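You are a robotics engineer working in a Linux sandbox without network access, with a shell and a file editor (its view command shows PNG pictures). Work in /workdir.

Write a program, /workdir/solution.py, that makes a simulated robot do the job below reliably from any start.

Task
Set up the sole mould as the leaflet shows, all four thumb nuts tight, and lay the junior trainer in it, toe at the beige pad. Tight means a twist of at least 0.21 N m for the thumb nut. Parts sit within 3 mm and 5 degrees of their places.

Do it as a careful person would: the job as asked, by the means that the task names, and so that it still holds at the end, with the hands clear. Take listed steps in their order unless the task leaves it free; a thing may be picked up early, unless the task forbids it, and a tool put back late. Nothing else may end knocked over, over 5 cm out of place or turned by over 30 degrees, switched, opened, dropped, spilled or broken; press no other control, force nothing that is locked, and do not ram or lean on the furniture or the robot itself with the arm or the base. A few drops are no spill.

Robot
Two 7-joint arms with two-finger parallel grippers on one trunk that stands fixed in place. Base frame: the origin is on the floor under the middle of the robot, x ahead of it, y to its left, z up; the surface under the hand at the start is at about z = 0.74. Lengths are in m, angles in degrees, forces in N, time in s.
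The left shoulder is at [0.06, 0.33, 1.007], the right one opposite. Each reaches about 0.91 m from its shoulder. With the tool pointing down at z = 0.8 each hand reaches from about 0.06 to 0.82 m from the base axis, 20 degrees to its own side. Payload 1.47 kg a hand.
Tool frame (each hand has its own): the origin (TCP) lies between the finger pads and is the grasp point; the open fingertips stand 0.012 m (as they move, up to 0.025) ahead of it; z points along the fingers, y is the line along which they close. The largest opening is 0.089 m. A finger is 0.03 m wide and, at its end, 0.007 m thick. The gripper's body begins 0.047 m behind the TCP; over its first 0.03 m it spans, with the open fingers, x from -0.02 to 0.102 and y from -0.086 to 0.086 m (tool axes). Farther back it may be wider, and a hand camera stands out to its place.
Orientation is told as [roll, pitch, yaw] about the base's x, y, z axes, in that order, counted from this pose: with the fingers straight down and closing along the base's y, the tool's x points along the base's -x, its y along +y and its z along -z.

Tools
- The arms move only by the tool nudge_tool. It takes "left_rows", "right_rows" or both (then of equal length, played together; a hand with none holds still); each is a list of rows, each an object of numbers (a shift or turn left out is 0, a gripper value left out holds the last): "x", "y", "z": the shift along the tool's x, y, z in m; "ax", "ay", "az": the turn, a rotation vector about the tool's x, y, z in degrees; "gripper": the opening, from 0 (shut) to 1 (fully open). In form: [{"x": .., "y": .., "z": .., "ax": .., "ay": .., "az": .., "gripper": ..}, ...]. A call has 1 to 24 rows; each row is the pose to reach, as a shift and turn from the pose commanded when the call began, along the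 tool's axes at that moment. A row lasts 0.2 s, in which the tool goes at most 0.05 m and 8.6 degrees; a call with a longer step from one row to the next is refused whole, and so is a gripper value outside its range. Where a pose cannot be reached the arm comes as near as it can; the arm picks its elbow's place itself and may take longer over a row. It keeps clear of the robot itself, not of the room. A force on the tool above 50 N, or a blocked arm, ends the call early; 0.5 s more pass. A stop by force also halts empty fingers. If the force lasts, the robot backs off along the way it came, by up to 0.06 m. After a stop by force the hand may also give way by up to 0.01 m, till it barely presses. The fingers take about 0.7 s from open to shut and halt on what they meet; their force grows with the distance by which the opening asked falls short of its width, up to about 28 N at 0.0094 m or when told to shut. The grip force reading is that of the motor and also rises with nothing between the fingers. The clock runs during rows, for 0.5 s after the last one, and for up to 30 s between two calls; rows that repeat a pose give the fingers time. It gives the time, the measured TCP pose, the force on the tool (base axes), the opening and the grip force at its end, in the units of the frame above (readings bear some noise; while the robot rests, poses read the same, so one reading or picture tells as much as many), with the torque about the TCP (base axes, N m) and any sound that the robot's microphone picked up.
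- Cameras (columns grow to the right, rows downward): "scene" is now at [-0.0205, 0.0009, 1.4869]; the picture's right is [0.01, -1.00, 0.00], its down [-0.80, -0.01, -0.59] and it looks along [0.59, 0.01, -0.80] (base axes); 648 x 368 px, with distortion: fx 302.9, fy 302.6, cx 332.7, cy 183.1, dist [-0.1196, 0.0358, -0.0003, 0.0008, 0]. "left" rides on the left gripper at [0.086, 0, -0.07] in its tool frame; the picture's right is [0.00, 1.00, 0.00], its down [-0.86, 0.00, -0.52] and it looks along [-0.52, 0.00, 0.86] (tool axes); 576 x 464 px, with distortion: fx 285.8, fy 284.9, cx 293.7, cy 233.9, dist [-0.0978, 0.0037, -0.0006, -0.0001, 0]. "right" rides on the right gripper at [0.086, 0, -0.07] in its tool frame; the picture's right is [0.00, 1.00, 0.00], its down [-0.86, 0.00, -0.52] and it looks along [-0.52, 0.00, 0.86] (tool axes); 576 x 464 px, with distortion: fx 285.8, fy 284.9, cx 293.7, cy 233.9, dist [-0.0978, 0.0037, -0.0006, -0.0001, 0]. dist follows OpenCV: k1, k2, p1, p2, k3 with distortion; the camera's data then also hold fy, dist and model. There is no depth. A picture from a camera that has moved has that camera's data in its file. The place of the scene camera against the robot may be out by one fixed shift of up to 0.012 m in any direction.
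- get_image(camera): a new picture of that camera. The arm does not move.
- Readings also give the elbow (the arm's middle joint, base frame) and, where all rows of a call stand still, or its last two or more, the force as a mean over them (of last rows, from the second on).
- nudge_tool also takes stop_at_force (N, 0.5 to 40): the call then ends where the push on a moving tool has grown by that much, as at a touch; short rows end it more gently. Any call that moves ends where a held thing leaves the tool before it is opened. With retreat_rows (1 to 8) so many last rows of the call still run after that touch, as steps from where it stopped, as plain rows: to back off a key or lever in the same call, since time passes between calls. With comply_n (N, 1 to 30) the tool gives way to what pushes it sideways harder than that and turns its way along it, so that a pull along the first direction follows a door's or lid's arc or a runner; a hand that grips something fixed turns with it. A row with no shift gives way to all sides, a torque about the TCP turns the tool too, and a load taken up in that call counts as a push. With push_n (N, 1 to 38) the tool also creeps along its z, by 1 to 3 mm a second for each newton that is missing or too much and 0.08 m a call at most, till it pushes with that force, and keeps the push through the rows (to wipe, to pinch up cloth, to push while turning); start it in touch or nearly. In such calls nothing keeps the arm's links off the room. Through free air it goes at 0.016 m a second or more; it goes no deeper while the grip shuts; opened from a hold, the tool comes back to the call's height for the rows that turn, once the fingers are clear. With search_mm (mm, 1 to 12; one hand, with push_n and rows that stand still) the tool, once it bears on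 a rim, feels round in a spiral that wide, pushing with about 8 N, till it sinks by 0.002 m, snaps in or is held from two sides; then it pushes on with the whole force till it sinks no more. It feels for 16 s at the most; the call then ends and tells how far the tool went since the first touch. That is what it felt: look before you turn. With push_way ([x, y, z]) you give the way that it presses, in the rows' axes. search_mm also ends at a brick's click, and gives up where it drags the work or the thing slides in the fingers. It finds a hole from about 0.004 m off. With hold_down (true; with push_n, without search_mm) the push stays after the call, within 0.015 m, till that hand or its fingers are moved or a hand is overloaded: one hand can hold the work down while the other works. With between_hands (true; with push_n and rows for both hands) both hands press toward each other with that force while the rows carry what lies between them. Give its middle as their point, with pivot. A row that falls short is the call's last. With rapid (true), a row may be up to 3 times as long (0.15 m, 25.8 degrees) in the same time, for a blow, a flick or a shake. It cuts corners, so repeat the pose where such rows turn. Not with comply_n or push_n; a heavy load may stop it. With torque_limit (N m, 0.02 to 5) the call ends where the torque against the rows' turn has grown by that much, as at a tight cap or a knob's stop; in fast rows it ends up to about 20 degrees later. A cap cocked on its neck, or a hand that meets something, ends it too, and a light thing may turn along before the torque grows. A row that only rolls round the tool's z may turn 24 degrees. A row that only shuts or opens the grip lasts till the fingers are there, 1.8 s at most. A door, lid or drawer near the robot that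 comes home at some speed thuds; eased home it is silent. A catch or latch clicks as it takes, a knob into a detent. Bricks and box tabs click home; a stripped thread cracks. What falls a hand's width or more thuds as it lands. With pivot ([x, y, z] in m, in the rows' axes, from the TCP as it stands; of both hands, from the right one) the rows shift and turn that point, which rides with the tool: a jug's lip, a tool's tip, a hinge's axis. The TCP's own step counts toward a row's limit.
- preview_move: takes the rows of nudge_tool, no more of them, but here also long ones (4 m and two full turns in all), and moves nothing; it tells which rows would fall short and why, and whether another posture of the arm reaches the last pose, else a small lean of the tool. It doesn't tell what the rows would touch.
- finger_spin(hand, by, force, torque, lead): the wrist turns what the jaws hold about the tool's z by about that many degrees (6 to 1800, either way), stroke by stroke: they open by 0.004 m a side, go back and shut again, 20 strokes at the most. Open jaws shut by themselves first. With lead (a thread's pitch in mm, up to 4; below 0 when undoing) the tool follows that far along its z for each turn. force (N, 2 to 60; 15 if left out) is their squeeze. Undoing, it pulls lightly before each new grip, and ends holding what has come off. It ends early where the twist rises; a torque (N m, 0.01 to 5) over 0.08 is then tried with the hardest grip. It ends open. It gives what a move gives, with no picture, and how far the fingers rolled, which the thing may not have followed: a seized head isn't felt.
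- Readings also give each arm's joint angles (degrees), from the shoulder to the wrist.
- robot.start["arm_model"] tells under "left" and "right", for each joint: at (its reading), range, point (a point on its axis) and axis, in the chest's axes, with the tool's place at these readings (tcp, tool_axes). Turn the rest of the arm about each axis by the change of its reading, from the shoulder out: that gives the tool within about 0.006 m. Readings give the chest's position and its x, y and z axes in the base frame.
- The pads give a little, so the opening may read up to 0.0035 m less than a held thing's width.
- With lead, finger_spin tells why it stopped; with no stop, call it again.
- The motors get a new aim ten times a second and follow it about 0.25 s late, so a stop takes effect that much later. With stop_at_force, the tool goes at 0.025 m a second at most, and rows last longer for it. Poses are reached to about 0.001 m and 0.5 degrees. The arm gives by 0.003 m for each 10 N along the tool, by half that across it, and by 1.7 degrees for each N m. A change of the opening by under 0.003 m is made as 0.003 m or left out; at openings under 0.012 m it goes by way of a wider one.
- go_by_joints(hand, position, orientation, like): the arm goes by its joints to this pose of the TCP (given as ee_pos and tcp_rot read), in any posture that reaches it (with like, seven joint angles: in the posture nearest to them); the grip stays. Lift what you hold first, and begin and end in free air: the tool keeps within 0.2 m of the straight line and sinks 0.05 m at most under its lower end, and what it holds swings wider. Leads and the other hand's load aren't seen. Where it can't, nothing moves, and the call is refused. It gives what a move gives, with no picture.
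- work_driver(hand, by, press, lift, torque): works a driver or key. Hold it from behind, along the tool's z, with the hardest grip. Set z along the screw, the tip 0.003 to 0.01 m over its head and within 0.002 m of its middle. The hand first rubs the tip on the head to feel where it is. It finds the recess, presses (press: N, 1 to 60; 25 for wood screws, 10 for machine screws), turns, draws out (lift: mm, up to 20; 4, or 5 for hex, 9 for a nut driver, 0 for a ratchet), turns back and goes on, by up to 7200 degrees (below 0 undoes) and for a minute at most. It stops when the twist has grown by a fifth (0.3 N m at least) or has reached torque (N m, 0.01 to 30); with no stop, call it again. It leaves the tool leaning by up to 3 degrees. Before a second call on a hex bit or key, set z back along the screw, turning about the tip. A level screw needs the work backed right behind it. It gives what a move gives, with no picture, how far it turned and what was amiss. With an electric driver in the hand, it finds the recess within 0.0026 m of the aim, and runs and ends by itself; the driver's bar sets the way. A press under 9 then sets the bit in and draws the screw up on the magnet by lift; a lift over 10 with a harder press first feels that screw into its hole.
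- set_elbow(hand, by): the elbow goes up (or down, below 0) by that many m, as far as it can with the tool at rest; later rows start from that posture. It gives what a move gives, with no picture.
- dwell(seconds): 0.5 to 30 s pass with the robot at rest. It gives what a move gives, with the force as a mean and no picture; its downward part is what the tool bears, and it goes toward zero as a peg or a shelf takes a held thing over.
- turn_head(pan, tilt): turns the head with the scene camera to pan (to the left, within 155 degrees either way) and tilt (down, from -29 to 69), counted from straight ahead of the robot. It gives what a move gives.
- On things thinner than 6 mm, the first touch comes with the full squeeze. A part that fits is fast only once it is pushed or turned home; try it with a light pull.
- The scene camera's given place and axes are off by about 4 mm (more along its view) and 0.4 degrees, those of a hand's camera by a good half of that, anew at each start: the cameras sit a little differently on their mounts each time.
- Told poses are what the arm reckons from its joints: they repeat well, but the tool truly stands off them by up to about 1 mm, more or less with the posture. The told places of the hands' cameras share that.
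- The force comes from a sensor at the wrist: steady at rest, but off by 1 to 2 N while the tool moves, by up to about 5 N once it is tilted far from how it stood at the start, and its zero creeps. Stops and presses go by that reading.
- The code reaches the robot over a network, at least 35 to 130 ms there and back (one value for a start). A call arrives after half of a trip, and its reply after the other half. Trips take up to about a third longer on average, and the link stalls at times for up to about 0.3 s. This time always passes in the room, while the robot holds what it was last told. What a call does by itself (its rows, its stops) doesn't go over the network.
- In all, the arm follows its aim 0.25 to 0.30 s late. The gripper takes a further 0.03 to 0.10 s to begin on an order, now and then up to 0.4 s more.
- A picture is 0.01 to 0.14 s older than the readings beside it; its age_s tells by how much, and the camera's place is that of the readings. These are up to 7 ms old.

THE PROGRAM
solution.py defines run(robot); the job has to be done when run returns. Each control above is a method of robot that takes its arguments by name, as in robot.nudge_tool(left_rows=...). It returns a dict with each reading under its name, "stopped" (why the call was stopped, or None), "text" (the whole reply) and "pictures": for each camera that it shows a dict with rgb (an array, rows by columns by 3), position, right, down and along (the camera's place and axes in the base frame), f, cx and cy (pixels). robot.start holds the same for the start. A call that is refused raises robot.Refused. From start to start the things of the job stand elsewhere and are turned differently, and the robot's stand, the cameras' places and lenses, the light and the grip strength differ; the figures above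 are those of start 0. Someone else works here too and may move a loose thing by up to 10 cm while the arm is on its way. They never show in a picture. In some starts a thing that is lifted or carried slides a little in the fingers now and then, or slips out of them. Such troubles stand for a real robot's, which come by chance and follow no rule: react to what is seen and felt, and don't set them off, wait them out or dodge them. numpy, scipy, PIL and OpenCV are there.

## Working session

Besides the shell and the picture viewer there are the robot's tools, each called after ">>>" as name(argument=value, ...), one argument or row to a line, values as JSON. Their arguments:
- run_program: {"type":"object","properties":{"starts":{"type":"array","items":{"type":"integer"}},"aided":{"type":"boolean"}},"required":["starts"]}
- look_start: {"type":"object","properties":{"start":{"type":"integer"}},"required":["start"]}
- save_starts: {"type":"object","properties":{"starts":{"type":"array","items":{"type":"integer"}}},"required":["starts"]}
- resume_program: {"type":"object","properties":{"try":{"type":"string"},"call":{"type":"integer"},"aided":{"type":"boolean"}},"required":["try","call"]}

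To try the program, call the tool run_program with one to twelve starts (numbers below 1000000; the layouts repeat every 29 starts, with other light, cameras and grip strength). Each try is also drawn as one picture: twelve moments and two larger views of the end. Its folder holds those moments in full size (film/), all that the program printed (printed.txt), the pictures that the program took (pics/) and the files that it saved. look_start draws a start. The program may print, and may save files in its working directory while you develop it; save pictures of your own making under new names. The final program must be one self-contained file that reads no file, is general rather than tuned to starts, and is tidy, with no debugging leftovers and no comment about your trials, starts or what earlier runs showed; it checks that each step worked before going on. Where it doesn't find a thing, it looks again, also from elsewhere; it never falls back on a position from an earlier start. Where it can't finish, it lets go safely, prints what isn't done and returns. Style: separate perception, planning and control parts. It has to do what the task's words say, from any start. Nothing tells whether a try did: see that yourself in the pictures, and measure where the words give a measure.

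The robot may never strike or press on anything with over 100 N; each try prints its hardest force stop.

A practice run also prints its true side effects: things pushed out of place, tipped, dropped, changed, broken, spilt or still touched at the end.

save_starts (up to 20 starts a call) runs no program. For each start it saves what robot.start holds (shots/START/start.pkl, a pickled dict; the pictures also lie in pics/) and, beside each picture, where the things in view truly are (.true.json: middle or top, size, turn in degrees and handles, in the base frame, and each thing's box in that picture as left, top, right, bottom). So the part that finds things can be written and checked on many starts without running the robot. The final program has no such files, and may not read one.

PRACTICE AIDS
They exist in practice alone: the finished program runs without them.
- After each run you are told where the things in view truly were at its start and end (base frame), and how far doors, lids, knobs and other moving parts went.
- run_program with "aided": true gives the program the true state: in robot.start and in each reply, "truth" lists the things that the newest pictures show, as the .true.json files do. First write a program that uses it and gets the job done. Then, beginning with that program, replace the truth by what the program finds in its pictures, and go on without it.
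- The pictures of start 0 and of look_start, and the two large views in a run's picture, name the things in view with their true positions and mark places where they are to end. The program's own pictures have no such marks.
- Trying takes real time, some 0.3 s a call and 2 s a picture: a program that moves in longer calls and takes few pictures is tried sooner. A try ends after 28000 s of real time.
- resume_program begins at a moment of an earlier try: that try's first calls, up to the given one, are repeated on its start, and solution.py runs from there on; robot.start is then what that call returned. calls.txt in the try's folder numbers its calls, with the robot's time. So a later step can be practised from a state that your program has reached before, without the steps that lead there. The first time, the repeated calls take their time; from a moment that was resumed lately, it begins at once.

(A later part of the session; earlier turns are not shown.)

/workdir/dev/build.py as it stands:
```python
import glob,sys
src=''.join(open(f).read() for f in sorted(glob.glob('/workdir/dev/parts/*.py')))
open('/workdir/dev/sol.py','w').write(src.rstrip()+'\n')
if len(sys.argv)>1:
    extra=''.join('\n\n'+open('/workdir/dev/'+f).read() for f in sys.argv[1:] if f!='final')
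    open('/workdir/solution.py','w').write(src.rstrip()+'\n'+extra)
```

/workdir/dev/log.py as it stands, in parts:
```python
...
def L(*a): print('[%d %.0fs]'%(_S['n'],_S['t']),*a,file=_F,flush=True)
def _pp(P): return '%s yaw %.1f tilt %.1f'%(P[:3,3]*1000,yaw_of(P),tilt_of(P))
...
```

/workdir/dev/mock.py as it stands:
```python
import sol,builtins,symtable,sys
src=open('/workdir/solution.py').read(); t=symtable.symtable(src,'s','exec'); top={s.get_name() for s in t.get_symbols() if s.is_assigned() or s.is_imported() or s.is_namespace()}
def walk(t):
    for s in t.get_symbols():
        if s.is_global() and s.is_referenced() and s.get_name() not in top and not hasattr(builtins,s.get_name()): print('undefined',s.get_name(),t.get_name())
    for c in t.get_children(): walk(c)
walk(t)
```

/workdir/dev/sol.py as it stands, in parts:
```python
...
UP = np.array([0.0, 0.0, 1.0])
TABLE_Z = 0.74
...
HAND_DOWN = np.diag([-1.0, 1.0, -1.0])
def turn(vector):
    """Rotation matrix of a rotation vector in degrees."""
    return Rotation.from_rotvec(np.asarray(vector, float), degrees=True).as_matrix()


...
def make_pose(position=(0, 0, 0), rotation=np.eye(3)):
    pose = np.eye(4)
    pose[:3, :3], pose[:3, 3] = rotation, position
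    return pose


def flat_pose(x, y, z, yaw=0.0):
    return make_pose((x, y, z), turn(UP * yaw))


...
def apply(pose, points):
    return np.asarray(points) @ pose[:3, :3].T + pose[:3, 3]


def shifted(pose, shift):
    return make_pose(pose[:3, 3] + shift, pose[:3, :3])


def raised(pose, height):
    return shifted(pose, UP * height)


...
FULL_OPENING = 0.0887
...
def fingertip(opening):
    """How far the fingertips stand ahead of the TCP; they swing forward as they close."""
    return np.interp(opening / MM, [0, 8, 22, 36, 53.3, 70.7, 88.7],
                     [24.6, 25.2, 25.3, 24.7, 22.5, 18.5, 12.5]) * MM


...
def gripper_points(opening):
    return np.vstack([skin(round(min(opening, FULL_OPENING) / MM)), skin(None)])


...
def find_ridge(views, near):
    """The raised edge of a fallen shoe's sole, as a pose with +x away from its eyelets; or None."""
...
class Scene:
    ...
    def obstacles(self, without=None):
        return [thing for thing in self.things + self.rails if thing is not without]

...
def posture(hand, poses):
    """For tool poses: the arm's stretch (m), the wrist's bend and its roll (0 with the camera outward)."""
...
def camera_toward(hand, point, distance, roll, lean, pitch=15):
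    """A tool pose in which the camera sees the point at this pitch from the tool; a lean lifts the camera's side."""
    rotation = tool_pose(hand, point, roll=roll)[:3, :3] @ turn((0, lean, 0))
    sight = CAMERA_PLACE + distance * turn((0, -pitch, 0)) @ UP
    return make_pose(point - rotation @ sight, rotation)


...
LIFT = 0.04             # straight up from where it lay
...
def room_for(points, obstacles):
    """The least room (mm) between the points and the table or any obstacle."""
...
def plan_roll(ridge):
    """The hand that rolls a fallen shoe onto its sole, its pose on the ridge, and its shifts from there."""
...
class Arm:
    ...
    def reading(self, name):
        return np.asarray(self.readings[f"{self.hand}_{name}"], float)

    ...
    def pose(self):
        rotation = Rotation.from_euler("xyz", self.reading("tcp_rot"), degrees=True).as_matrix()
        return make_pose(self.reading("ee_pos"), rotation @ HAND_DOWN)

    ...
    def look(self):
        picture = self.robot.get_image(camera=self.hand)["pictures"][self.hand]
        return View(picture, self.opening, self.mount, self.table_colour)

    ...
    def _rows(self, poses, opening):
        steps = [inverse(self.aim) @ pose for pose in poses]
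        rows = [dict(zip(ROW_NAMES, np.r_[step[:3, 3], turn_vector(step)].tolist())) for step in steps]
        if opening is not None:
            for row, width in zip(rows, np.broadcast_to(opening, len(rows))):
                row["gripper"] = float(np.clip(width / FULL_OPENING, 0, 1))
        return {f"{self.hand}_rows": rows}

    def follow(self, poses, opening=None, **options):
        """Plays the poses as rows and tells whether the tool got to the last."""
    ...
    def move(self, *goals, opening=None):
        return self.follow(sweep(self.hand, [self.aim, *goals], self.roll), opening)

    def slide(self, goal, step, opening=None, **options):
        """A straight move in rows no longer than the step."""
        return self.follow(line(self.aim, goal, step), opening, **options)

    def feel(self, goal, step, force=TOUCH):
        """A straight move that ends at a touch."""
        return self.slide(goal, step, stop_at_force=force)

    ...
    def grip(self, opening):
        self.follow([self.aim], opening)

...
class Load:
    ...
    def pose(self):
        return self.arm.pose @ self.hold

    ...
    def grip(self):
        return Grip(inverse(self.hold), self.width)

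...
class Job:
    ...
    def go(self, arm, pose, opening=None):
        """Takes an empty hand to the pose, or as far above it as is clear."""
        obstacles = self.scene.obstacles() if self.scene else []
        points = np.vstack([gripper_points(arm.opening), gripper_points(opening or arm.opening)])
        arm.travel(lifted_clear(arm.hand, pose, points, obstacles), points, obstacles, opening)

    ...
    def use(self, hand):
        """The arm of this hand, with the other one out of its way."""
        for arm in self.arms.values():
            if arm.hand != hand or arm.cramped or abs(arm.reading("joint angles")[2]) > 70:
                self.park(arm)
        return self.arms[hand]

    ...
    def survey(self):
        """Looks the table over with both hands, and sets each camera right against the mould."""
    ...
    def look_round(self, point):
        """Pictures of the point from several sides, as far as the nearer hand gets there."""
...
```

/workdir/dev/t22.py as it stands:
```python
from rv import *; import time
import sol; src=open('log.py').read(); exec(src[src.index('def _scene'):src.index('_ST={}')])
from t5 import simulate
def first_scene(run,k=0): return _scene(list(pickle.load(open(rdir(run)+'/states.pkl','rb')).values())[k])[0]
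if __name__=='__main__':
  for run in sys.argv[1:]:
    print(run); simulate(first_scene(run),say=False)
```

```bash
cd /workdir/dev; R=$(ls ../runs | tail -1); echo $R; grep -E "RIDGE|TESTDROP|LOST|MISHAP|DONE|push_n|REVIEW|PLAN|Trace|Error|REFUSED" ../runs/$R/log.txt | cut -c1-230
```

```text
031_start206
[7 1272s]   LOST? junior trainer not found near [ 635.33 -467.66  740.  ] 10.8s
[7 1272s]   RIDGE [ 568.92 -401.99  800.  ] yaw 37.4 tilt 0.0 truth [([0.557, -0.441, 0.77], 27.0, 104)]
[14 1301s]   LOST? junior trainer not found near [ 568.92 -401.99  740.  ] 11.1s
[14 1301s]   RIDGE [ 568.32 -399.83  800.  ] yaw 37.9 tilt 0.0 truth [([0.557, -0.441, 0.77], 27.0, 104)]
[17 1324s]    . nudge r 24 {'push_n': 10} [ 624.7 -358.3  764.3] F [-10.4, -2.1, 18.9] T [-0.06, 0.19, 0.02] w 0.0 19.7 j [ -9  34   7 105  -6  41 -37]  
[19 1332s] MISHAP the right arm did not get through (None)
[21 1336s] MISHAP the right arm did not get through (None)
[26 1344s]   LOST? junior trainer not found near [ 568.32 -399.83  740.  ] 7.7s
[26 1344s]   RIDGE [ 578.92 -408.05  810.  ] yaw 36.6 tilt 0.0 truth [([0.56, -0.441, 0.77], 26.0, 104)]
[29 1365s]    . nudge r 24 {'push_n': 10} [ 637.  -368.2  764.2] F [-10.5, -2.8, 18.5] T [-0.03, 0.19, 0.02] w 0.0 19.7 j [-10  36   7 102  -6  42 -36]  
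[31 1372s] MISHAP the right arm did not get through (None)
[33 1376s] MISHAP the right arm did not get through (None)
[38 1385s]   LOST? junior trainer not found near [ 578.92 -408.05  740.  ] 7.5s
[38 1385s]   RIDGE [ 573.15 -400.96  800.  ] yaw 36.8 tilt 0.0 truth [([0.56, -0.439, 0.77], 26.0, 104)]
[41 1405s]    . nudge r 24 {'push_n': 10} [ 630.7 -361.4  764.2] F [-9.3, -2.5, 17.7] T [-0.13, 0.34, -0.01] w 0.0 22.8 j [ -6  35   3 104  -3  41 -38]  
[43 1412s] MISHAP the right arm did not get through (None)
[45 1416s] MISHAP the right arm did not get through (None)
[50 1425s]   LOST? junior trainer not found near [ 573.15 -400.96  740.  ] 7.0s
[50 1425s]   RIDGE [ 575.13 -399.47  800.  ] yaw 36.4 tilt 0.0 truth [([0.563, -0.439, 0.77], 25.0, 104)]
[53 1444s]    . nudge r 24 {'push_n': 10} [ 633.  -359.5  764.5] F [-9.1, -2.3, 17.7] T [-0.08, 0.31, 0.01] w 0.0 21.8 j [ -6  35   3 103  -3  41 -37]  
[55 1452s] MISHAP the right arm did not get through (None)
[57 1456s] MISHAP the right arm did not get through (None)
[62 1465s]   LOST? junior trainer not found near [ 575.13 -399.47  740.  ] 7.1s
[62 1465s]   RIDGE [ 577.73 -399.18  800.  ] yaw 35.9 tilt 0.0 truth [([0.565, -0.44, 0.77], 25.0, 104)]
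[65 1484s]    . nudge r 24 {'push_n': 10} [ 635.7 -360.3  764.3] F [-10.2, -2.2, 18.7] T [-0.03, 0.25, 0.01] w 0.0 23.0 j [-10  36   8 102  -7  42 -34]  
[67 1491s] MISHAP the right arm did not get through (None)
[69 1496s] MISHAP the right arm did not get through (None)
[74 1504s]   LOST? junior trainer not found near [ 600. -405.  740.] 6.8s
[74 1504s]   RIDGE [ 588.51 -409.26  810.  ] yaw 34.3 tilt 0.0 truth [([0.567, -0.44, 0.77], 24.0, 104)]
[77 1524s]    . nudge r 24 {'push_n': 10} [ 647.9 -371.9  764.4] F [-9.4, -1.6, 17.8] T [-0.1, 0.32, 0.01] w 0.0 22.3 j [-12  38   9  98  -8  44 -33]  
[79 1532s] MISHAP the right arm did not get through (None)
[81 1536s] MISHAP the right arm did not get through (None)
[86 1544s]   LOST? junior trainer not found near [ 588.51 -409.26  740.  ] 7.5s
[86 1544s]   RIDGE [ 581.38 -397.87  800.  ] yaw 35.2 tilt 0.0 truth [([0.568, -0.438, 0.77], 24.0, 104)]
[89 1564s]    . nudge r 24 {'push_n': 10} [ 640.  -359.3  764.4] F [-8.4, -1.7, 16.0] T [-0.16, 0.32, 0.0] w 0.0 22.5 j [-11  37   9 101  -8  43 -33]  
[91 1572s] MISHAP the right arm did not get through (None)
[93 1576s] MISHAP the right arm did not get through (None)
[98 1585s]   LOST? junior trainer not found near [ 581.38 -397.87  740.  ] 7.5s
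[98 1585s]   RIDGE [ 582.19 -396.62  800.  ] yaw 35.0 tilt 0.0 truth [([0.57, -0.438, 0.77], 24.0, 104)]
[101 1604s]    . nudge r 24 {'push_n': 10} [ 641.4 -357.6  764.3] F [-9.5, -1.0, 18.4] T [-0.05, 0.27, 0.03] w 0.0 22.5 j [-10  37   8 100  -7  43 -33]  
[103 1612s] MISHAP the right arm did not get through (None)
[105 1616s] MISHAP the right arm did not get through (None)
[110 1625s]   LOST? junior trainer not found near [ 582.19 -396.62  740.  ] 12.4s
[110 1625s]   RIDGE [ 593.65 -407.76  810.  ] yaw 33.6 tilt 0.0 truth [([0.573, -0.439, 0.77], 23.0, 104)]
[113 1650s]    . nudge r 24 {'push_n': 10} [ 653.7 -370.9  764.1] F [-10.0, -1.4, 18.4] T [-0.16, 0.3, 0.0] w 0.0 20.7 j [-10  39   7  97  -7  44 -33]  
[115 1657s] MISHAP the right arm did not get through (None)
[117 1662s] MISHAP the right arm did not get through (None)
[122 1670s]   LOST? junior trainer not found near [ 593.65 -407.76  740.  ] 10.8s
[122 1670s]   RIDGE [ 595.   -407.49  810.  ] yaw 33.1 tilt 0.0 truth [([0.573, -0.438, 0.77], 23.0, 104)]
[125 1694s]    . nudge r 24 {'push_n': 10} [ 655.1 -370.4  764.3] F [-10.5, -0.6, 19.6] T [-0.18, 0.33, 0.02] w 0.0 22.8 j [ -7  39   4  96  -3  44 -35]  
[127 1701s] MISHAP the right arm did not get through (None)
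[129 1706s] MISHAP the right arm did not get through (None)
[134 1714s]   LOST? junior trainer not found near [ 595.   -407.49  740.  ] 16.4s
[134 1714s]   RIDGE [ 595.42 -406.3   810.  ] yaw 33.0 tilt 0.0 truth [([0.574, -0.436, 0.77], 22.0, 104)]
[137 1743s]    . nudge r 24 {'push_n': 10} [ 656.1 -369.3  764.2] F [-9.7, -1.3, 18.2] T [-0.19, 0.26, 0.0] w 0.0 22.4 j [-11  40   8  96  -8  45 -32]  
[139 1751s] MISHAP the right arm did not get through (None)
[141 1755s] MISHAP the right arm did not get through (None)
[146 1766s]   LOST? junior trainer not found near [ 760. -540.  740.] 11.9s
[146 1766s]   RIDGE [ 619.64 -446.91  810.  ] yaw 33.0 tilt 0.0 truth [([0.574, -0.435, 0.77], 22.0, 104)]
[153 1796s]   LOST? junior trainer not found near [ 619.64 -446.91  740.  ] 7.4s
[153 1796s]   RIDGE [ 597.9  -407.41  810.  ] yaw 32.7 tilt 0.0 truth [([0.574, -0.435, 0.77], 22.0, 104)]
[156 1816s]    . nudge r 24 {'push_n': 10} [ 653.8 -371.8  764.7] F [1.0, 0.7, 1.7] T [-0.22, 0.08, -0.01] w 0.0004 0.1 j [ -9  39   5  97  -5  44 -34] STOP stopped in row 24 (right hand): the force on the tool passed its limit at
[164 1834s]   LOST? junior trainer not found near [ 597.9  -407.41  740.  ] 12.1s
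[164 1834s]   RIDGE [ 596.86 -403.57  810.  ] yaw 32.7 tilt 0.0 truth [([0.575, -0.434, 0.77], 22.0, 104)]
[167 1859s]    . nudge r 24 {'push_n': 10} [ 657.7 -367.1  764.3] F [-9.2, -1.4, 17.3] T [-0.21, 0.34, -0.01] w 0.0 23.5 j [ -3  40   0  96   0  45 -36]  
[169 1867s] MISHAP the right arm did not get through (None)
[171 1871s] MISHAP the right arm did not get through (None)
[176 1880s]   LOST? junior trainer not found near [ 596.86 -403.57  740.  ] 15.3s
[176 1880s]   RIDGE [ 597.59 -402.46  810.  ] yaw 32.8 tilt 0.0 truth [([0.576, -0.432, 0.77], 22.0, 104)]
[179 1908s]    . nudge r 24 {'push_n': 10} [ 658.4 -365.6  764.4] F [-9.0, -0.6, 17.7] T [-0.24, 0.37, 0.01] w 0.0 19.4 j [-12  40  10  96  -9  45 -31]  
[181 1915s] MISHAP the right arm did not get through (None)
[183 1920s] MISHAP the right arm did not get through (None)
[188 1928s]   LOST? junior trainer not found near [ 597.59 -402.46  740.  ] 8.2s
[188 1928s]   RIDGE [ 589.81 -390.69  800.  ] yaw 33.2 tilt 0.0 truth [([0.576, -0.431, 0.77], 22.0, 104)]
[191 1949s]    . nudge r 24 {'push_n': 10} [ 649.8 -353.4  764.1] F [-9.1, -0.7, 18.1] T [-0.18, 0.37, 0.0] w 0.0 22.6 j [-10  38   9  98  -8  44 -30]  
[193 1956s] MISHAP the right arm did not get through (None)
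[195 1960s] MISHAP the right arm did not get through (None)
[200 1969s]   LOST? junior trainer not found near [ 589.81 -390.69  740.  ] 12.2s
[200 1969s]   RIDGE [ 599.34 -399.72  810.  ] yaw 32.3 tilt 0.0 truth [([0.577, -0.43, 0.77], 22.0, 104)]
[203 1994s]    . nudge r 24 {'push_n': 10} [ 660.4 -360.8  768.9] F [0.7, 1.1, 1.0] T [-0.18, 0.12, -0.01] w 0.0 22.4 j [-10  40   8  95  -7  46 -31]  
[211 2013s]   LOST? junior trainer not found near [ 450. -540.  740.] 11.9s
[211 2013s]   RIDGE [ 617.03 -420.6   810.  ] yaw 41.2 tilt 0.0 truth [([0.578, -0.429, 0.77], 22.0, 104)]
[218 2044s]   LOST? junior trainer not found near [ 617.03 -420.6   740.  ] 8.1s
[218 2044s]   RIDGE [ 592.41 -390.42  800.  ] yaw 32.7 tilt 0.0 truth [([0.578, -0.429, 0.77], 22.0, 104)]
[221 2064s]    . nudge r 24 {'push_n': 10} [ 652.8 -351.4  775.2] F [0.5, 1.3, 1.3] T [-0.2, 0.1, -0.01] w 0.0 22.6 j [ -3  37   1  98  -1  45 -34]  
[229 2082s]   LOST? junior trainer not found near [ 592.41 -390.42  740.  ] 19.8s
[229 2082s]   RIDGE [ 601.38 -399.12  810.  ] yaw 31.9 tilt 0.0 truth [([0.579, -0.429, 0.77], 21.0, 104)]
[232 2115s]    . nudge r 24 {'push_n': 10} [ 662.5 -361.5  779.4] F [0.5, 0.8, 1.3] T [-0.13, 0.1, 0.0] w 0.0 22.4 j [  0  39  -4  94   3  47 -37]  
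[240 2133s]   LOST? junior trainer not found near [ 601.38 -399.12  740.  ] 11.6s
[240 2133s]   RIDGE [ 593.85 -388.13  800.  ] yaw 32.5 tilt 0.0 truth [([0.58, -0.428, 0.77], 21.0, 104)]
[243 2157s]    . nudge r 24 {'push_n': 10} [ 655.  -348.9  770.8] F [0.4, 0.5, 1.3] T [-0.08, 0.08, -0.01] w 0.0 22.8 j [  4  38  -7  97   6  45 -38]  
[251 2176s]   LOST? junior trainer not found near [ 593.85 -388.13  740.  ] 11.6s
[251 2176s]   RIDGE [ 603.47 -397.55  810.  ] yaw 31.3 tilt 0.0 truth [([0.581, -0.428, 0.77], 21.0, 104)]
[254 2200s]    . nudge r 24 {'push_n': 10} [ 664.9 -361.3  764.4] F [-5.9, -0.1, 12.3] T [-0.11, 0.21, -0.01] w 0.0 20.5 j [  8  42 -13  93  12  46 -42]  
[262 2218s]   LOST? junior trainer not found near [ 603.47 -397.55  740.  ] 12.3s
[262 2218s]   RIDGE [ 596.46 -387.17  800.  ] yaw 31.8 tilt 0.0 truth [([0.582, -0.427, 0.77], 21.0, 104)]
[265 2243s]    . nudge r 24 {'push_n': 10} [ 657.6 -350.1  764.3] F [-4.1, -0.3, 9.4] T [-0.08, 0.2, 0.0] w 0.0 22.6 j [ 12  41 -16  96  14  46 -43]  
```

```bash
cd /workdir/dev; cp solution_good_029.py ../solution.py; R=031_start206; awk -F'[][ ]' '($2>=14 && $2<=24) || ($2>=27&&$2<=30) || ($2>=154&&$2<=158) || ($2>=201&&$2<=205) || ($2>=230&&$2<=233)' ../runs/$R/log.txt | cut -c1-260; cat lv.py | head -30
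```

```text
[14 1301s]   LOST? junior trainer not found near [ 568.92 -401.99  740.  ] 11.1s
[14 1301s]   RIDGE [ 568.32 -399.83  800.  ] yaw 37.9 tilt 0.0 truth [([0.557, -0.441, 0.77], 27.0, 104)]
[15 1316s]    . nudge r 14  [ 568.6 -400.1  864.3] F [0.1, 0.7, 0.2] T [-0.11, 0.03, -0.01] w 0.0 19.0 j [-15  15   8 115  -3  50 -44]  
[16 1319s]    . nudge r 17 {'stop_at_force': 4.5} [ 568.7 -400.4  839.2] F [0.0, 0.5, 0.3] T [-0.08, 0.01, -0.01] w 0.0 20.1 j [-15  18   8 117  -3  46 -44] STOP stopped in row 9 (right hand): the force on the tool changed by as much as was asked; the commande
[17 1324s]    . nudge r 24 {'push_n': 10} [ 624.7 -358.3  764.3] F [-10.4, -2.1, 18.9] T [-0.06, 0.19, 0.02] w 0.0 19.7 j [ -9  34   7 105  -6  41 -37]  
[18 1326s]    . nudge r 7  [ 625.1 -355.8  854.3] F [0.2, 0.4, 0.2] T [-0.06, 0.04, -0.02] w 0.0 19.7 j [-10  25   8 103  -4  52 -38]  
[19 1332s]    . nudge r 24  [ 560.1 -409.2  926.5] F [0.1, 0.9, 0.1] T [-0.15, 0.04, -0.01] w 0.0888 0.1 j [  6  11 -14 111  -1  61 113]  
[19 1332s] MISHAP the right arm did not get through (None)
[21 1336s]    . nudge r 17  [ 510.  -557.9 1021.1] F [0.1, 0.6, 0.1] T [-0.09, 0.04, -0.01] w 0.0888 0.0 j [-10   6 -18 102   2  73  -1]  
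[21 1336s] MISHAP the right arm did not get through (None)
[22 1337s]    . go_by r 0 {'position': [0.51, -0.5579, 1.0211], 'orientation': [-0.1, -0.1, 152.7], 'like': [np.float64(-26.859680658463862), 0, 0, 90, 0, 80, 0]} [ 510.  -557.7 1021.1] F [0.0, 0.3, 0.1] T [-0.05, 0.02, -0.01] w 0.0888 0.1 j [-20   5  -7 102  
[23 1339s]    . nudge r 9  [ 586.2 -402.6  936.9] F [0.0, 0.4, 0.2] T [-0.08, 0.02, -0.01] w 0.0888 0.1 j [-15  10   8 110  -2  56   1]  
[27 1356s]    . nudge r 15  [ 578.5 -408.2  874.7] F [0.6, 0.3, 0.4] T [-0.06, 0.09, -0.01] w 0.0 19.8 j [-16  16   8 112  -3  52 -43]  
[28 1359s]    . nudge r 17 {'stop_at_force': 4.5} [ 579.6 -407.1  839.1] F [0.1, 1.4, 1.1] T [-0.03, 0.08, 0.0] w 0.0 19.8 j [-16  20   8 114  -4  46 -43] STOP stopped in row 12 (right hand): the force on the tool changed by as much as was asked; the commanded
[29 1365s]    . nudge r 24 {'push_n': 10} [ 637.  -368.2  764.2] F [-10.5, -2.8, 18.5] T [-0.03, 0.19, 0.02] w 0.0 19.7 j [-10  36   7 102  -6  42 -36]  
[30 1367s]    . nudge r 7  [ 636.7 -365.6  854.4] F [-0.2, 0.5, -0.1] T [-0.08, -0.01, -0.01] w 0.0 19.5 j [-10  27   8 100  -5  53 -37]  
[154 1808s]    . nudge r 15  [ 597.1 -407.1  874.3] F [0.5, 1.1, 0.4] T [-0.18, 0.1, 0.0] w 0.0 22.8 j [-14  20   6 108  -2  53 -39]  
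[155 1811s]    . nudge r 17 {'stop_at_force': 4.5} [ 598.1 -408.1  840.6] F [0.3, 1.3, 0.9] T [-0.16, 0.06, -0.01] w 0.0 23.0 j [-13  23   6 109  -3  48 -39] STOP stopped in row 11 (right hand): the force on the tool changed by as much as was asked; the comman
[156 1816s]    . nudge r 24 {'push_n': 10} [ 653.8 -371.8  764.7] F [1.0, 0.7, 1.7] T [-0.22, 0.08, -0.01] w 0.0004 0.1 j [ -9  39   5  97  -5  44 -34] STOP stopped in row 24 (right hand): the force on the tool passed its limit at 50 N (the readings are from a
[157 1818s]    . nudge r 7  [ 653.9 -371.7  863.6] F [0.6, 0.9, 0.2] T [-0.16, 0.12, -0.02] w 0.0 0.1 j [ -9  30   6  94  -4  57 -34]  
[158 1823s]    . nudge r 24  [ 586.4 -421.5  936.2] F [0.7, 0.9, 0.1] T [-0.14, 0.13, -0.01] w 0.0888 0.0 j [ 10  16 -20 102   2  64 118]  
[201 1986s]    . nudge r 15  [ 598.9 -399.9  874.6] F [0.5, 1.5, 1.3] T [-0.24, 0.09, -0.01] w 0.0 23.1 j [-16  20  10 107  -4  53 -37]  
[202 1988s]    . nudge r 17 {'stop_at_force': 4.5} [ 599.2 -400.   840. ] F [0.8, 2.0, 1.5] T [-0.23, 0.13, 0.0] w 0.0 22.3 j [-16  23   9 109  -4  49 -37] STOP stopped in row 11 (right hand): the force on the tool changed by as much as was asked; the commande
[203 1994s]    . nudge r 24 {'push_n': 10} [ 660.4 -360.8  768.9] F [0.7, 1.1, 1.0] T [-0.18, 0.12, -0.01] w 0.0 22.4 j [-10  40   8  95  -7  46 -31]  
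[204 1996s]    . nudge r 7  [ 660.3 -361.5  868.9] F [1.3, 1.3, 1.3] T [-0.22, 0.22, -0.01] w 0.0 23.1 j [-11  31   9  92  -6  58 -32]  
[205 2002s]    . nudge r 24  [ 469.1 -520.9  929.4] F [0.4, 1.3, 1.0] T [-0.21, 0.08, 0.0] w 0.0888 0.1 j [-10   0 -14 123  -3  59  97]  
[230 2106s]    . nudge r 15  [ 601.1 -399.4  874.2] F [0.5, 1.0, 1.3] T [-0.17, 0.1, -0.01] w 0.0 22.7 j [ -2  20  -6 107   2  53 -41]  
[231 2109s]    . nudge r 17 {'stop_at_force': 4.5} [ 601.6 -399.2  840. ] F [0.9, 1.0, 1.5] T [-0.16, 0.16, -0.01] w 0.0 22.6 j [ -2  23  -5 109   3  48 -41] STOP stopped in row 11 (right hand): the force on the tool changed by as much as was asked; the comman
[232 2115s]    . nudge r 24 {'push_n': 10} [ 662.5 -361.5  779.4] F [0.5, 0.8, 1.3] T [-0.13, 0.1, 0.0] w 0.0 22.4 j [  0  39  -4  94   3  47 -37]  
[233 2117s]    . nudge r 7  [ 662.5 -361.2  880.5] F [0.8, 0.6, 1.3] T [-0.11, 0.14, -0.01] w 0.0 23.1 j [  0  30  -4  90   2  60 -36]  
from t22 import *; from t22 import _scene
def lost(run,n): return [r for r in recs(run) if r['kind']=='lost' and r['n']==n][-1]
def redo(run,r):
    V=[view(run,v) for v in r['views']]; sc=_scene(r['state'])[0]; g=r['guess'] and Sighting(SH[r['guess'][0]],r['guess'][1])
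    t=time.time(); s=find_lost(SH[r['shape']],V,r['near'],sc.things,g); return V,s,time.time()-t
def tile(v,c,S,size,half):
    uv=v.project(c[None])[0]; h=half*v.focal[0]/np.linalg.norm(c-v.pose[:3,3]); sc=size/2/h; A=np.array([[sc,0,size/2-uv[0]*sc],[0,sc,size/2-uv[1]*sc]])
    im=cv2.warpAffine(np.clip(v.image,0,255).astype(np.uint8)[...,::-1],A,(size,size),flags=cv2.INTER_CUBIC)
    for s in S:
        P=apply(s.pose,s.shape.edges_from(apply(inverse(s.pose),v.pose[:3,3]))[:,:3])
        for u,w in v.project(P)[v.shows(P)]@A[:,:2].T+A[:,2]: cv2.circle(im,(int(u*16),int(w*16)),11,(0,0,255),-1,16,4)
    return im
if __name__=='__main__':
    ims=[]; size=int(os.environ.get('SZ',230))
    for a in sys.argv[1:]:
        run,ns=a.split(':')
        for n in ns.split(','):
            r=lost(run,int(n))
            if os.environ.get('REDO'): V,s,dt=redo(run,r); print(run,n,*((s.shape.name,(s.place*1000).round(),round(yaw_of(s.pose)),round(tilt_of(s.pose)),round(s.support,2)) if s else ('none',)),'%.0fs'%dt)
            else: V=[view(run,v) for v in r['views']]; s=r['got'] and Sighting(SH[r['got'][0]],r['got'][1])
            near=s is None or os.environ.get('NEAR'); c=r['near']+UP*.02 if near else apply(s.pose,s.shape.middle); half=float(os.environ.get('H',0)) or (0.15 if near else max(s.shape.extent*1.5,0.035))
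            T=[tile(v,c,[s] if s else [],size,half) for v in V]; cv2.putText(T[0],'%s %s'%(run[9:],n),(3,14),0,.5,(255,255,0)); ims+=T
    cv2.imwrite('/workdir/tmp/a.png',mont(ims,int(os.environ.get('C',6))))
```

```bash
cd /workdir/dev; cat > x_r2.py <<'E'
def _tt(): return [(t['centre'],t['yaw'],t['tilt']) for t in _S.get('last') or [] if t['name']=='junior trainer']
def _do(self):
    self.survey(); scene=self.scene; scene.loose.pop()
    point=np.array([0.569,-0.40,TABLE_Z])
    for press,back in ((0.006,0.0),(0.010,0.005),(0.014,0.005)):
        ridge=find_ridge(self.look_round(point),point); L('RIDGE',ridge is not None and _pp(ridge),_tt())
        if ridge is None or _tt()[0][2]<30: break
        ridge=ridge@make_pose((-back,0,0))
        hand,tool,shifts=plan_roll(ridge); arm=self.use(hand)
        self.go(arm,raised(tool,LIFT),0)
        arm.feel(raised(tool,-0.025),0.004); a0=arm.aim; f0=arm.reading('force')
        arm.slide(raised(arm.aim,-press),0.002); a=raised(a0,-press)
        L('PRESS',(arm.reading('force')-f0)@ridge[:3,:3])
        for k in range(0,24,3):
            rows=[shifted(a,s) for s in shifts[k:k+3]]
            arm.readings=arm.robot.nudge_tool(**arm._rows(rows,None)); arm.aim=rows[-1]
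            if arm.readings['stopped']: arm.aim=arm.pose; break
            F=(arm.reading('force')-f0)@ridge[:3,:3]; arm.look()
            L('STEP',k,(arm.pose[:3,3]-a0[:3,3])@ridge[:3,:3]*1000,'F',F,_tt())
        arm.slide(raised(arm.aim,0.1),0.015)
    self.look_round(point); L('END',_tt())
Job.do=_do
E
python3 build.py log.py res.py x_r2.py; python3 mock.py
```

```text
(no output)
```

>>> resume_program(
  try="027_start206",
  call=645,
  aided=true,
)

```text
start 206: the program ran to its end; ended at 1394 s after 89 calls; force stops 0; side effects: none; picture: runs/032_start206/film.png
truly, at the start (base frame, m): brown sole pad middle [0.485, -0.292, 0.745], turned -87.0 degrees; wall block middle [0.534, 0.478, 0.752], turned 71.0 degrees; wall block middle [0.749, 0.006, 0.752], turned 7.0 degrees; wall block middle [0.689, 0.179, 0.752], turned -46.0 degrees; wall block middle [0.696, 0.449, 0.752], turned -7.0 degrees; wall block middle [0.694, 0.279, 0.752], turned -10.0 degrees; wall block middle [0.778, 0.399, 0.752], turned -141.0 degrees; slotted cover middle [0.624, -0.156, 0.744], turned -81.0 degrees; slotted cover middle [0.676, -0.216, 0.744], turned 91.0 degrees; yellow side pad middle [0.421, -0.153, 0.765], turned -95.0 degrees; yellow side pad middle [0.461, -0.218, 0.765], turned -93.0 degrees; grey heel pad middle [0.412, 0.189, 0.761], turned -102.0 degrees; beige toe pad middle [0.561, 0.209, 0.761], turned -159.0 degrees; heel clamp plate middle [0.4, 0.428, 0.755], turned -92.0 degrees; toe clamp plate middle [0.544, 0.367, 0.755], turned 170.0 degrees; junior trainer middle [0.634, -0.468, 0.791], turned -147.0 degrees
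truly, at the end (base frame, m): brown sole pad middle [0.555, 0.01, 0.763], turned -90.0 degrees; wall block middle [0.597, 0.091, 0.77], turned 90.0 degrees; wall block middle [0.513, 0.09, 0.77], turned -90.0 degrees; wall block middle [0.555, -0.071, 0.77], turned -90.0 degrees; wall block middle [0.555, 0.091, 0.77], turned -89.0 degrees; wall block middle [0.597, -0.071, 0.77], turned -89.0 degrees; wall block middle [0.513, -0.071, 0.77], turned 90.0 degrees; slotted cover middle [0.555, -0.071, 0.786], turned -90.0 degrees; slotted cover middle [0.555, 0.092, 0.786], turned 90.0 degrees; yellow side pad middle [0.554, -0.044, 0.783], turned -90.0 degrees; yellow side pad middle [0.555, 0.064, 0.783], turned -90.0 degrees; grey heel pad middle [0.433, 0.01, 0.779], turned -90.0 degrees; beige toe pad middle [0.676, 0.01, 0.779], turned -90.0 degrees; heel clamp plate middle [0.434, 0.009, 0.803], turned -90.0 degrees; toe clamp plate middle [0.676, 0.011, 0.803], turned -90.0 degrees; junior trainer middle [0.578, -0.444, 0.77], turned 24.0 degrees
Not done: junior trainer not in place.
t=1394 calls 89 cpu 3 []
```

```bash
cd /workdir/dev; cp solution_good_029.py ../solution.py; R=$(ls ../runs | tail -1); echo $R; grep -E "RIDGE|STEP|PRESS|END|MISHAP|Trace|Error|REFUSED|STOP" ../runs/$R/log.txt | cut -c1-200
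```

```text
032_start206
[7 1272s] RIDGE [ 567.87 -399.74  800.  ] yaw 37.9 tilt 0.0 [([0.557, -0.441, 0.77], 27.0, 104)]
[9 1278s]    . nudge r 17 {'stop_at_force': 4.5} [ 568.  -398.5  838.4] F [-0.1, 2.1, 1.9] T [-0.01, 0.05, 0.01] w 0.0 19.9 j [-14  18   6 117  -3  45 -44] STOP stopped in row 10 (right hand): the for
[10 1280s] PRESS [1.16 2.14 2.9 ]
[12 1281s] STEP 0 [ 8.89 -0.47 -2.8 ] F [-1.31  8.25 14.6 ] [([0.559, -0.441, 0.769], 27.0, 104)]
[14 1283s] STEP 3 [19.06 -0.27 -3.4 ] F [-0.11 -0.3  -0.4 ] [([0.56, -0.44, 0.769], 28.0, 104)]
[16 1285s] STEP 6 [28.72 -0.07 -5.1 ] F [-0.81 -1.53 -1.9 ] [([0.56, -0.44, 0.77], 27.0, 104)]
[18 1287s] STEP 9 [37.61 -1.04 -7.1 ] F [-0.75 -1.45 -2.  ] [([0.56, -0.44, 0.77], 27.0, 104)]
[20 1288s] STEP 12 [ 47.33  -0.76 -11.7 ] F [-0.76 -1.31 -1.9 ] [([0.56, -0.44, 0.77], 27.0, 104)]
[22 1290s] STEP 15 [ 55.41  -0.97 -15.8 ] F [-1.   -1.12 -2.1 ] [([0.56, -0.44, 0.77], 27.0, 104)]
[24 1291s] STEP 18 [ 63.97  -1.05 -21.7 ] F [-0.83 -1.38 -2.2 ] [([0.56, -0.44, 0.77], 27.0, 104)]
[26 1292s] STEP 21 [ 70.81  -1.06 -29.7 ] F [-0.65 -1.65 -2.  ] [([0.56, -0.44, 0.77], 27.0, 104)]
[34 1311s] RIDGE [ 571.76 -399.57  800.  ] yaw 37.8 tilt 0.0 [([0.56, -0.44, 0.77], 27.0, 104)]
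[36 1318s]    . nudge r 17 {'stop_at_force': 4.5} [ 568.1 -402.6  838.6] F [-0.1, 1.4, 1.2] T [-0.05, 0.02, 0.0] w 0.0 20.4 j [ -7  18  -1 117   0  46 -46] STOP stopped in row 9 (right hand): the forc
[37 1320s] PRESS [0.77 5.73 8.1 ]
[39 1321s] STEP 0 [ 9.89  0.68 -6.  ] F [0.42 3.47 6.2 ] [([0.563, -0.441, 0.767], 28.0, 103)]
[41 1322s] STEP 3 [19.76 -0.15 -5.1 ] F [-0.34  6.09 11.7 ] [([0.565, -0.441, 0.767], 28.0, 103)]
[43 1323s] STEP 6 [29.52 -0.13 -6.4 ] F [0.96 2.54 4.  ] [([0.568, -0.441, 0.766], 28.0, 103)]
[45 1326s] STEP 9 [ 39.61   0.15 -10.3 ] F [-0.25 -0.82 -0.9 ] [([0.569, -0.441, 0.77], 26.0, 104)]
[47 1328s] STEP 12 [ 47.95   0.13 -15.1 ] F [-0.39 -0.83 -1.1 ] [([0.569, -0.441, 0.77], 26.0, 104)]
[49 1329s] STEP 15 [ 56.59   0.01 -19.4 ] F [-0.39 -0.83 -1.1 ] [([0.569, -0.441, 0.77], 26.0, 104)]
[51 1330s] STEP 18 [ 64.51  -0.06 -25.9 ] F [-0.53 -0.85 -1.2 ] [([0.569, -0.441, 0.77], 26.0, 104)]
[53 1332s] STEP 21 [ 71.19   0.07 -32.8 ] F [-0.36 -1.11 -1.1 ] [([0.569, -0.441, 0.77], 26.0, 104)]
[61 1350s] RIDGE [ 579.86 -399.65  800.  ] yaw 37.6 tilt 0.0 [([0.569, -0.441, 0.77], 26.0, 104)]
[63 1357s]    . nudge r 17 {'stop_at_force': 4.5} [ 575.6 -402.9  839.1] F [0.2, 0.2, 0.1] T [-0.03, 0.05, -0.01] w 0.0 22.3 j [ -3  19  -6 115   3  46 -48] STOP stopped in row 9 (right hand): the for
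[64 1359s] PRESS [ 1.72  8.14 15.1 ]
[66 1360s] STEP 0 [ 10.05   0.6  -10.5 ] F [-0.4  0.3  5.3] [([0.572, -0.442, 0.765], 28.0, 103)]
[68 1362s] STEP 3 [ 19.53   0.62 -10.5 ] F [1.02 0.35 1.8 ] [([0.575, -0.442, 0.766], 27.0, 103)]
[70 1363s] STEP 6 [ 29.39   0.48 -10.3 ] F [1.07 3.85 7.3 ] [([0.577, -0.443, 0.766], 26.0, 103)]
[72 1364s] STEP 9 [ 39.82  -0.23 -15.2 ] F [2.62 0.13 1.6 ] [([0.579, -0.444, 0.768], 25.0, 104)]
[74 1366s] STEP 12 [ 48.24  -0.27 -19.5 ] F [0.42 0.05 0.4 ] [([0.578, -0.444, 0.77], 24.0, 104)]
[76 1367s] STEP 15 [ 57.2  -0.1 -24.1] F [-0.22  0.04  0.1 ] [([0.578, -0.444, 0.77], 24.0, 104)]
[78 1368s] STEP 18 [ 64.78  -0.26 -29.8 ] F [ 0.04  0.22 -0.1 ] [([0.578, -0.444, 0.77], 24.0, 104)]
[80 1370s] STEP 21 [ 71.83   0.38 -36.6 ] F [-0.06 -0.08 -0.2 ] [([0.578, -0.444, 0.77], 24.0, 104)]
[88 1388s] END [([0.578, -0.444, 0.77], 24.0, 104)]
[89 1394s] END
```

```bash
cd /workdir/dev; cat > x_r2.py <<'E'
def _tt(): return [(t['centre'],t['yaw'],t['tilt']) for t in _S.get('last') or [] if t['name']=='junior trainer']
def _do(self):
    self.survey(); scene=self.scene; scene.loose.pop()
    point=np.array([0.569,-0.40,TABLE_Z]); arm=self.use('right')
    def see():
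        ridge=find_ridge(self.look_round(point),point); L('RIDGE',ridge is not None and _pp(ridge),_tt())
        return None if ridge is None or _tt()[0][2]<30 else ridge
    for press,back,n,opening in ((0.006,0.008,3,0),(0.012,0.008,2,0.05)):
        if (ridge:=see()) is None: return
        ridge=ridge@make_pose((-back,0,0))
        hand,tool,shifts=plan_roll(ridge)
        self.go(arm,raised(tool,LIFT),opening)
        arm.feel(raised(tool,-0.025),0.004); a0=arm.aim; f0=arm.reading('force')
        arm.slide(raised(arm.aim,-press),0.002); a=raised(a0,-press)
        L('PRESS',(arm.reading('force')-f0)@ridge[:3,:3])
        arm.follow([shifted(a,s) for s in shifts[24//n-1::24//n]]); arm.look()
        L('STEP',(arm.pose[:3,3]-a0[:3,3])@ridge[:3,:3]*1000,'F',(arm.reading('force')-f0)@ridge[:3,:3],_tt())
        arm.slide(raised(arm.aim,0.1),0.015)
    for deep,lean in ((0.0,62),(-0.012,60)):
        if (ridge:=see()) is None: return
        T=_tt()[0]; c=np.array(T[0]); toe=-np.sign((ridge[:3,3]-c)@ridge[:3,1])
        shoe=make_pose(c,ridge[:3,:3]@turn((0,-104,0)))@make_pose((0,0,-0.05))    # z up the shoe, x toward the side that lies on top
        grips_=[make_pose((deep+0.021,toe*0.018,0.036),np.column_stack([s*Y,s*-Z,-X])) for s in (1,-1)]
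        best=[]
        for g in grips_:
            for yaw in range(0,360,20):
                put=flat_pose(0.56,-0.4,TABLE_Z,yaw)@make_pose(rotation=turn((0,lean-90,0)))@make_pose((0.033,0,0))@g
                st,be,ro=posture('right',put); r0=posture('right',shoe@g)[2]
                if st<0.62 and be>10 and abs(ro)<150 and abs(r0)<155 and room_for(apply(put,gripper_points(0.06))+UP*.01,scene.obstacles())>10: best.append((abs(ro-r0)+3*max(25-be,0),yaw,shoe@g,put,st,be,ro,r0))
        cost,yaw,pick,put,*info=min(best,key=lambda b:b[0]); L('PICK',np.linalg.det(pick),_pp(pick),'PUT',_pp(put),yaw,info)
        self.go(arm,pick@make_pose((0,0,-0.08)),FULL_OPENING); arm.look()
        L('FEEL',arm.feel(pick@make_pose((0,0,-0.006)),0.004)); arm.look(); arm.grip(0); arm.look(); L('GRIP',arm.opening,_tt())
        arm.slide(raised(arm.aim,0.03),0.012); arm.look(); L('LIFT',arm.opening,_tt())
        L('MOVE',arm.move(raised(put,0.04))); arm.look(); L('TURNED',arm.opening,_tt()); arm.robot.get_image(camera='scene')
        L('FEEL',arm.feel(put,0.004),_pp(arm.pose)); arm.look(); L('DOWN',arm.opening,_tt())
        arm.grip(min(arm.opening+0.02,FULL_OPENING)); arm.look(); L('OPEN',arm.opening,_tt())
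        arm.slide(arm.aim@make_pose((0,0,-0.07)),0.01); arm.look(); L('BACK',_tt())
        arm.slide(raised(arm.aim,0.1),0.015); point=np.array([0.56,-0.4,TABLE_Z])
    see()
Job.do=_do
E
python3 build.py log.py res.py x_r2.py; python3 mock.py
```

```text
(no output)
```

>>> resume_program(
  try="027_start206",
  call=645,
  aided=true,
)

```text
start 206: the program ran to its end; ended at 1422 s after 86 calls; force stops 0; side effects: none; picture: runs/033_start206/film.png
truly, at the start (base frame, m): brown sole pad middle [0.485, -0.292, 0.745], turned -87.0 degrees; wall block middle [0.534, 0.478, 0.752], turned 71.0 degrees; wall block middle [0.749, 0.006, 0.752], turned 7.0 degrees; wall block middle [0.689, 0.179, 0.752], turned -46.0 degrees; wall block middle [0.696, 0.449, 0.752], turned -7.0 degrees; wall block middle [0.694, 0.279, 0.752], turned -10.0 degrees; wall block middle [0.778, 0.399, 0.752], turned -141.0 degrees; slotted cover middle [0.624, -0.156, 0.744], turned -81.0 degrees; slotted cover middle [0.676, -0.216, 0.744], turned 91.0 degrees; yellow side pad middle [0.421, -0.153, 0.765], turned -95.0 degrees; yellow side pad middle [0.461, -0.218, 0.765], turned -93.0 degrees; grey heel pad middle [0.412, 0.189, 0.761], turned -102.0 degrees; beige toe pad middle [0.561, 0.209, 0.761], turned -159.0 degrees; heel clamp plate middle [0.4, 0.428, 0.755], turned -92.0 degrees; toe clamp plate middle [0.544, 0.367, 0.755], turned 170.0 degrees; junior trainer middle [0.634, -0.468, 0.791], turned -147.0 degrees
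truly, at the end (base frame, m): brown sole pad middle [0.555, 0.01, 0.763], turned -90.0 degrees; wall block middle [0.597, 0.091, 0.77], turned 90.0 degrees; wall block middle [0.513, 0.09, 0.77], turned -90.0 degrees; wall block middle [0.555, -0.071, 0.77], turned -90.0 degrees; wall block middle [0.555, 0.091, 0.77], turned -89.0 degrees; wall block middle [0.597, -0.071, 0.77], turned -89.0 degrees; wall block middle [0.513, -0.071, 0.77], turned 90.0 degrees; slotted cover middle [0.555, -0.071, 0.786], turned -90.0 degrees; slotted cover middle [0.555, 0.092, 0.786], turned 90.0 degrees; yellow side pad middle [0.554, -0.044, 0.783], turned -90.0 degrees; yellow side pad middle [0.555, 0.064, 0.783], turned -90.0 degrees; grey heel pad middle [0.433, 0.01, 0.779], turned -90.0 degrees; beige toe pad middle [0.676, 0.01, 0.779], turned -90.0 degrees; heel clamp plate middle [0.434, 0.009, 0.803], turned -90.0 degrees; toe clamp plate middle [0.676, 0.011, 0.803], turned -90.0 degrees; junior trainer middle [0.582, -0.455, 0.77], turned 87.0 degrees
Not done: junior trainer not in place.
t=1422 calls 86 cpu 3 []
```

```bash
cd /workdir/dev; cp solution_good_029.py ../solution.py; R=$(ls ../runs | tail -1); echo $R; grep -v " \. " ../runs/$R/log.txt | cut -c1-220; grep STOP ../runs/$R/log.txt | cut -c1-240
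```

```text
033_start206
[0 0s] cpus 2
[7 1272s] RIDGE [ 567.96 -399.61  800.  ] yaw 37.9 tilt 0.0 [([0.557, -0.441, 0.77], 27.0, 104)]
[10 1280s] PRESS [0.22 5.66 8.4 ]
[12 1281s] STEP [ 75.04  -2.85 -20.1 ] F [ 4.47  1.84 12.6 ] [([0.589, -0.419, 0.794], -141.0, 54)]
[20 1300s] RIDGE [ 573.68 -398.06  800.  ] yaw 35.2 tilt 0.0 [([0.561, -0.439, 0.77], 24.0, 104)]
[23 1309s] PRESS [1.87 0.4  5.2 ]
[25 1311s] STEP [ 76.67  -0.58 -28.3 ] F [ 6.83 -0.9   9.2 ] [([0.606, -0.409, 0.795], -144.0, 36)]
[33 1329s] RIDGE [ 583.5  -408.15  810.  ] yaw 30.9 tilt 0.0 [([0.561, -0.438, 0.77], 20.0, 104)]
[33 1329s] PICK 1.0000000000000002 [ 577.54 -449.08  793.76] yaw 120.9 tilt 166.0 PUT [ 590.98 -382.35  797.14] yaw 150.0 tilt 118.0 60 [np.float64(0.5974439934632747), np.float64(91.27698454821554), np.float64(-149.2928
[36 1336s] FEEL True
[39 1338s] GRIP 0.0584 [([0.562, -0.438, 0.77], 34.0, 107)]
[41 1340s] LIFT 0.0256 [([0.559, -0.433, 0.773], 55.0, 128)]
[42 1343s] MOVE True
[43 1343s] TURNED 0.0212 [([0.54, -0.422, 0.819], -138.0, 57)]
[45 1346s] FEEL False [ 592.3 -381.2  809.6] yaw 150.0 tilt 117.9
[46 1346s] DOWN 0.0208 [([0.542, -0.423, 0.794], -137.0, 56)]
[48 1347s] OPEN 0.0412 [([0.517, -0.443, 0.77], 38.0, 104)]
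[50 1349s] BACK [([0.517, -0.443, 0.77], 38.0, 104)]
[58 1371s] RIDGE [ 519.36 -401.95  800.  ] yaw 48.6 tilt 0.0 [([0.517, -0.443, 0.77], 38.0, 104)]
[58 1371s] PICK 1.0000000000000002 [ 538.04 -446.35  782.12] yaw -41.4 tilt 166.0 PUT [ 580.92 -385.03  792.18] yaw -10.0 tilt 120.0 80 [np.float64(0.5142878523834243), np.float64(62.64296886582703), np.float64(21.341411
[62 1383s] FEEL False
[65 1385s] GRIP 0.0571 [([0.516, -0.436, 0.77], 40.0, 107)]
[67 1386s] LIFT 0.0567 [([0.516, -0.436, 0.796], 38.0, 107)]
[68 1390s] MOVE True
[69 1390s] TURNED 0.0567 [([0.553, -0.408, 0.827], -71.0, 36)]
[71 1392s] FEEL False [ 581.5 -385.1  810.7] yaw -10.2 tilt 120.2
[72 1392s] DOWN 0.0561 [([0.554, -0.408, 0.806], -73.0, 36)]
[74 1393s] OPEN 0.0764 [([0.582, -0.455, 0.77], 87.0, 104)]
[76 1395s] BACK [([0.582, -0.455, 0.77], 87.0, 104)]
[85 1417s] RIDGE [ 563.07 -422.88  810.  ] yaw 96.6 tilt 0.0 [([0.582, -0.455, 0.77], 87.0, 104)]
[86 1422s] END
[9 1278s]    . nudge r 17 {'stop_at_force': 4.5} [ 561.4 -403.4  838.8] F [0.4, 0.4, 0.2] T [-0.07, 0.08, -0.01] w 0.0 19.9 j [-15  17   7 118  -3  45 -44] STOP stopped in row 9 (right hand): the force on the tool changed by as much as was 
[22 1307s]    . nudge r 17 {'stop_at_force': 4.5} [ 567.7 -402.   839.9] F [-0.5, 1.2, 0.8] T [-0.06, -0.03, 0.01] w 0.05 0.1 j [ -8  17   0 117   0  45 -44] STOP stopped in row 9 (right hand): the force on the tool changed by as much as wa
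[40 1340s]    . nudge r 3  [ 578.  -452.4  834.2] F [0.7, -1.5, 1.5] T [-0.24, 0.23, 0.02] w 0.0256 28.0 j [ -16   17    1  122   18   33 -151] STOP stopped in row 3 (right hand): the held thing left the tool; the commanded pose is now the 
[45 1346s]    . nudge r 10 {'stop_at_force': 4.5} [ 592.3 -381.2  809.6] F [2.0, 0.4, -4.9] T [0.01, -0.14, -0.16] w 0.0208 28.0 j [  19   59  -10   67  -35  100 -131] STOP stopped in row 9 (right hand): the force on the tool changed by as 
[62 1383s]    . nudge r 19 {'stop_at_force': 4.5} [ 537.1 -448.6  789.3] F [0.3, 0.1, -0.7] T [-0.14, 0.01, 0.01] w 0.0888 0.8 j [ 16  22 -33 126  43  37  -9] STOP stopped in row 19 (right hand): the force on the tool changed by as much as 
[71 1392s]    . nudge r 10 {'stop_at_force': 4.5} [ 581.5 -385.1  810.7] F [1.8, 1.0, -5.5] T [-0.01, -0.02, -0.22] w 0.0561 26.0 j [ 53  56 -49  98 -17  66  31] STOP stopped in row 8 (right hand): the force on the tool changed by as much a
```

```bash
cd /workdir/dev; cat > x_r2.py <<'E'
def _tt(): return [(t['centre'],t['yaw'],t['tilt']) for t in _S.get('last') or [] if t['name']=='junior trainer']
def _do(self):
    self.survey(); scene=self.scene; scene.loose.pop()
    point=np.array([0.569,-0.40,TABLE_Z]); arm=self.use('right'); side=1
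    def peek():
        self.go(arm,camera_toward('right',point,0.33,0,4,pitch=20),FULL_OPENING); arm.look(); return _tt()[0]
    for press,back,end,n,opening in ((0.010,0.008,60,4,0.05),(0.010,0.008,60,4,0.05),(0.010,0.008,60,4,0.05),(0.006,0.008,60,4,0.05),(0.010,0.008,60,3,0.05),(0.010,0.002,60,4,0.05),(0.010,0.014,60,4,0.05),(0.010,0.008,60,6,0.03)):
        c,yaw,tilt=peek(); L('STATE',c,yaw,tilt)
        if tilt<30:
            side=-side
            sh=flat_pose(c[0],c[1],TABLE_Z,yaw+90*(1-side))@make_pose((-0.06,-0.05*side,0.082+fingertip(0)))
            tool=min((sh@flat_pose(0,0,0,y)@make_pose(rotation=HAND_DOWN) for y in (0,180)),key=lambda t:abs(posture('right',t)[2]))
            self.go(arm,raised(tool,0.06),0); arm.slide(tool,0.02); arm.slide(shifted(tool,sh[:3,0]*0.11),0.03); arm.slide(raised(arm.aim,0.06),0.03)
            c,yaw,tilt=peek(); L('TOPPLED',side,c,yaw,tilt)
            if tilt<30: continue
        point=np.array([c[0],c[1],TABLE_Z])
        ridge=find_ridge(self.look_round(point),point); L('RIDGE',ridge is not None and _pp(ridge),_tt())
        ridge=ridge@make_pose((-back,0,0))
        hand,tool,_=plan_roll(ridge)
        sw=np.array([ridge[:3,:3]@turn((0,a,0))@UP for a in np.linspace(-15,end,n)])*0.07; shifts=list(sw[1:]-sw[0]); shifts.append(shifts[-1]+ridge[:3,0]*0.035)
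        self.go(arm,raised(tool,LIFT),opening)
        arm.feel(raised(tool,-0.025),0.004); a0=arm.aim; f0=arm.reading('force')
        arm.slide(raised(arm.aim,-press),0.002); a=raised(a0,-press)
        L('PRESS',(press,back,end,n,opening),'z',a0[2,3],'camera ahead',tool[:3,0]@ridge[:3,0],(arm.reading('force')-f0)@ridge[:3,:3])
        arm.follow([shifted(a,s) for s in shifts]); arm.look()
        L('STEP',(arm.pose[:3,3]-a0[:3,3])@ridge[:3,:3]*1000,'F',(arm.reading('force')-f0)@ridge[:3,:3],_tt())
        arm.slide(raised(arm.aim,0.1),0.015)
    L('STATE',peek())
Job.do=_do
E
python3 build.py log.py res.py x_r2.py; python3 mock.py
```

```text
(no output)
```

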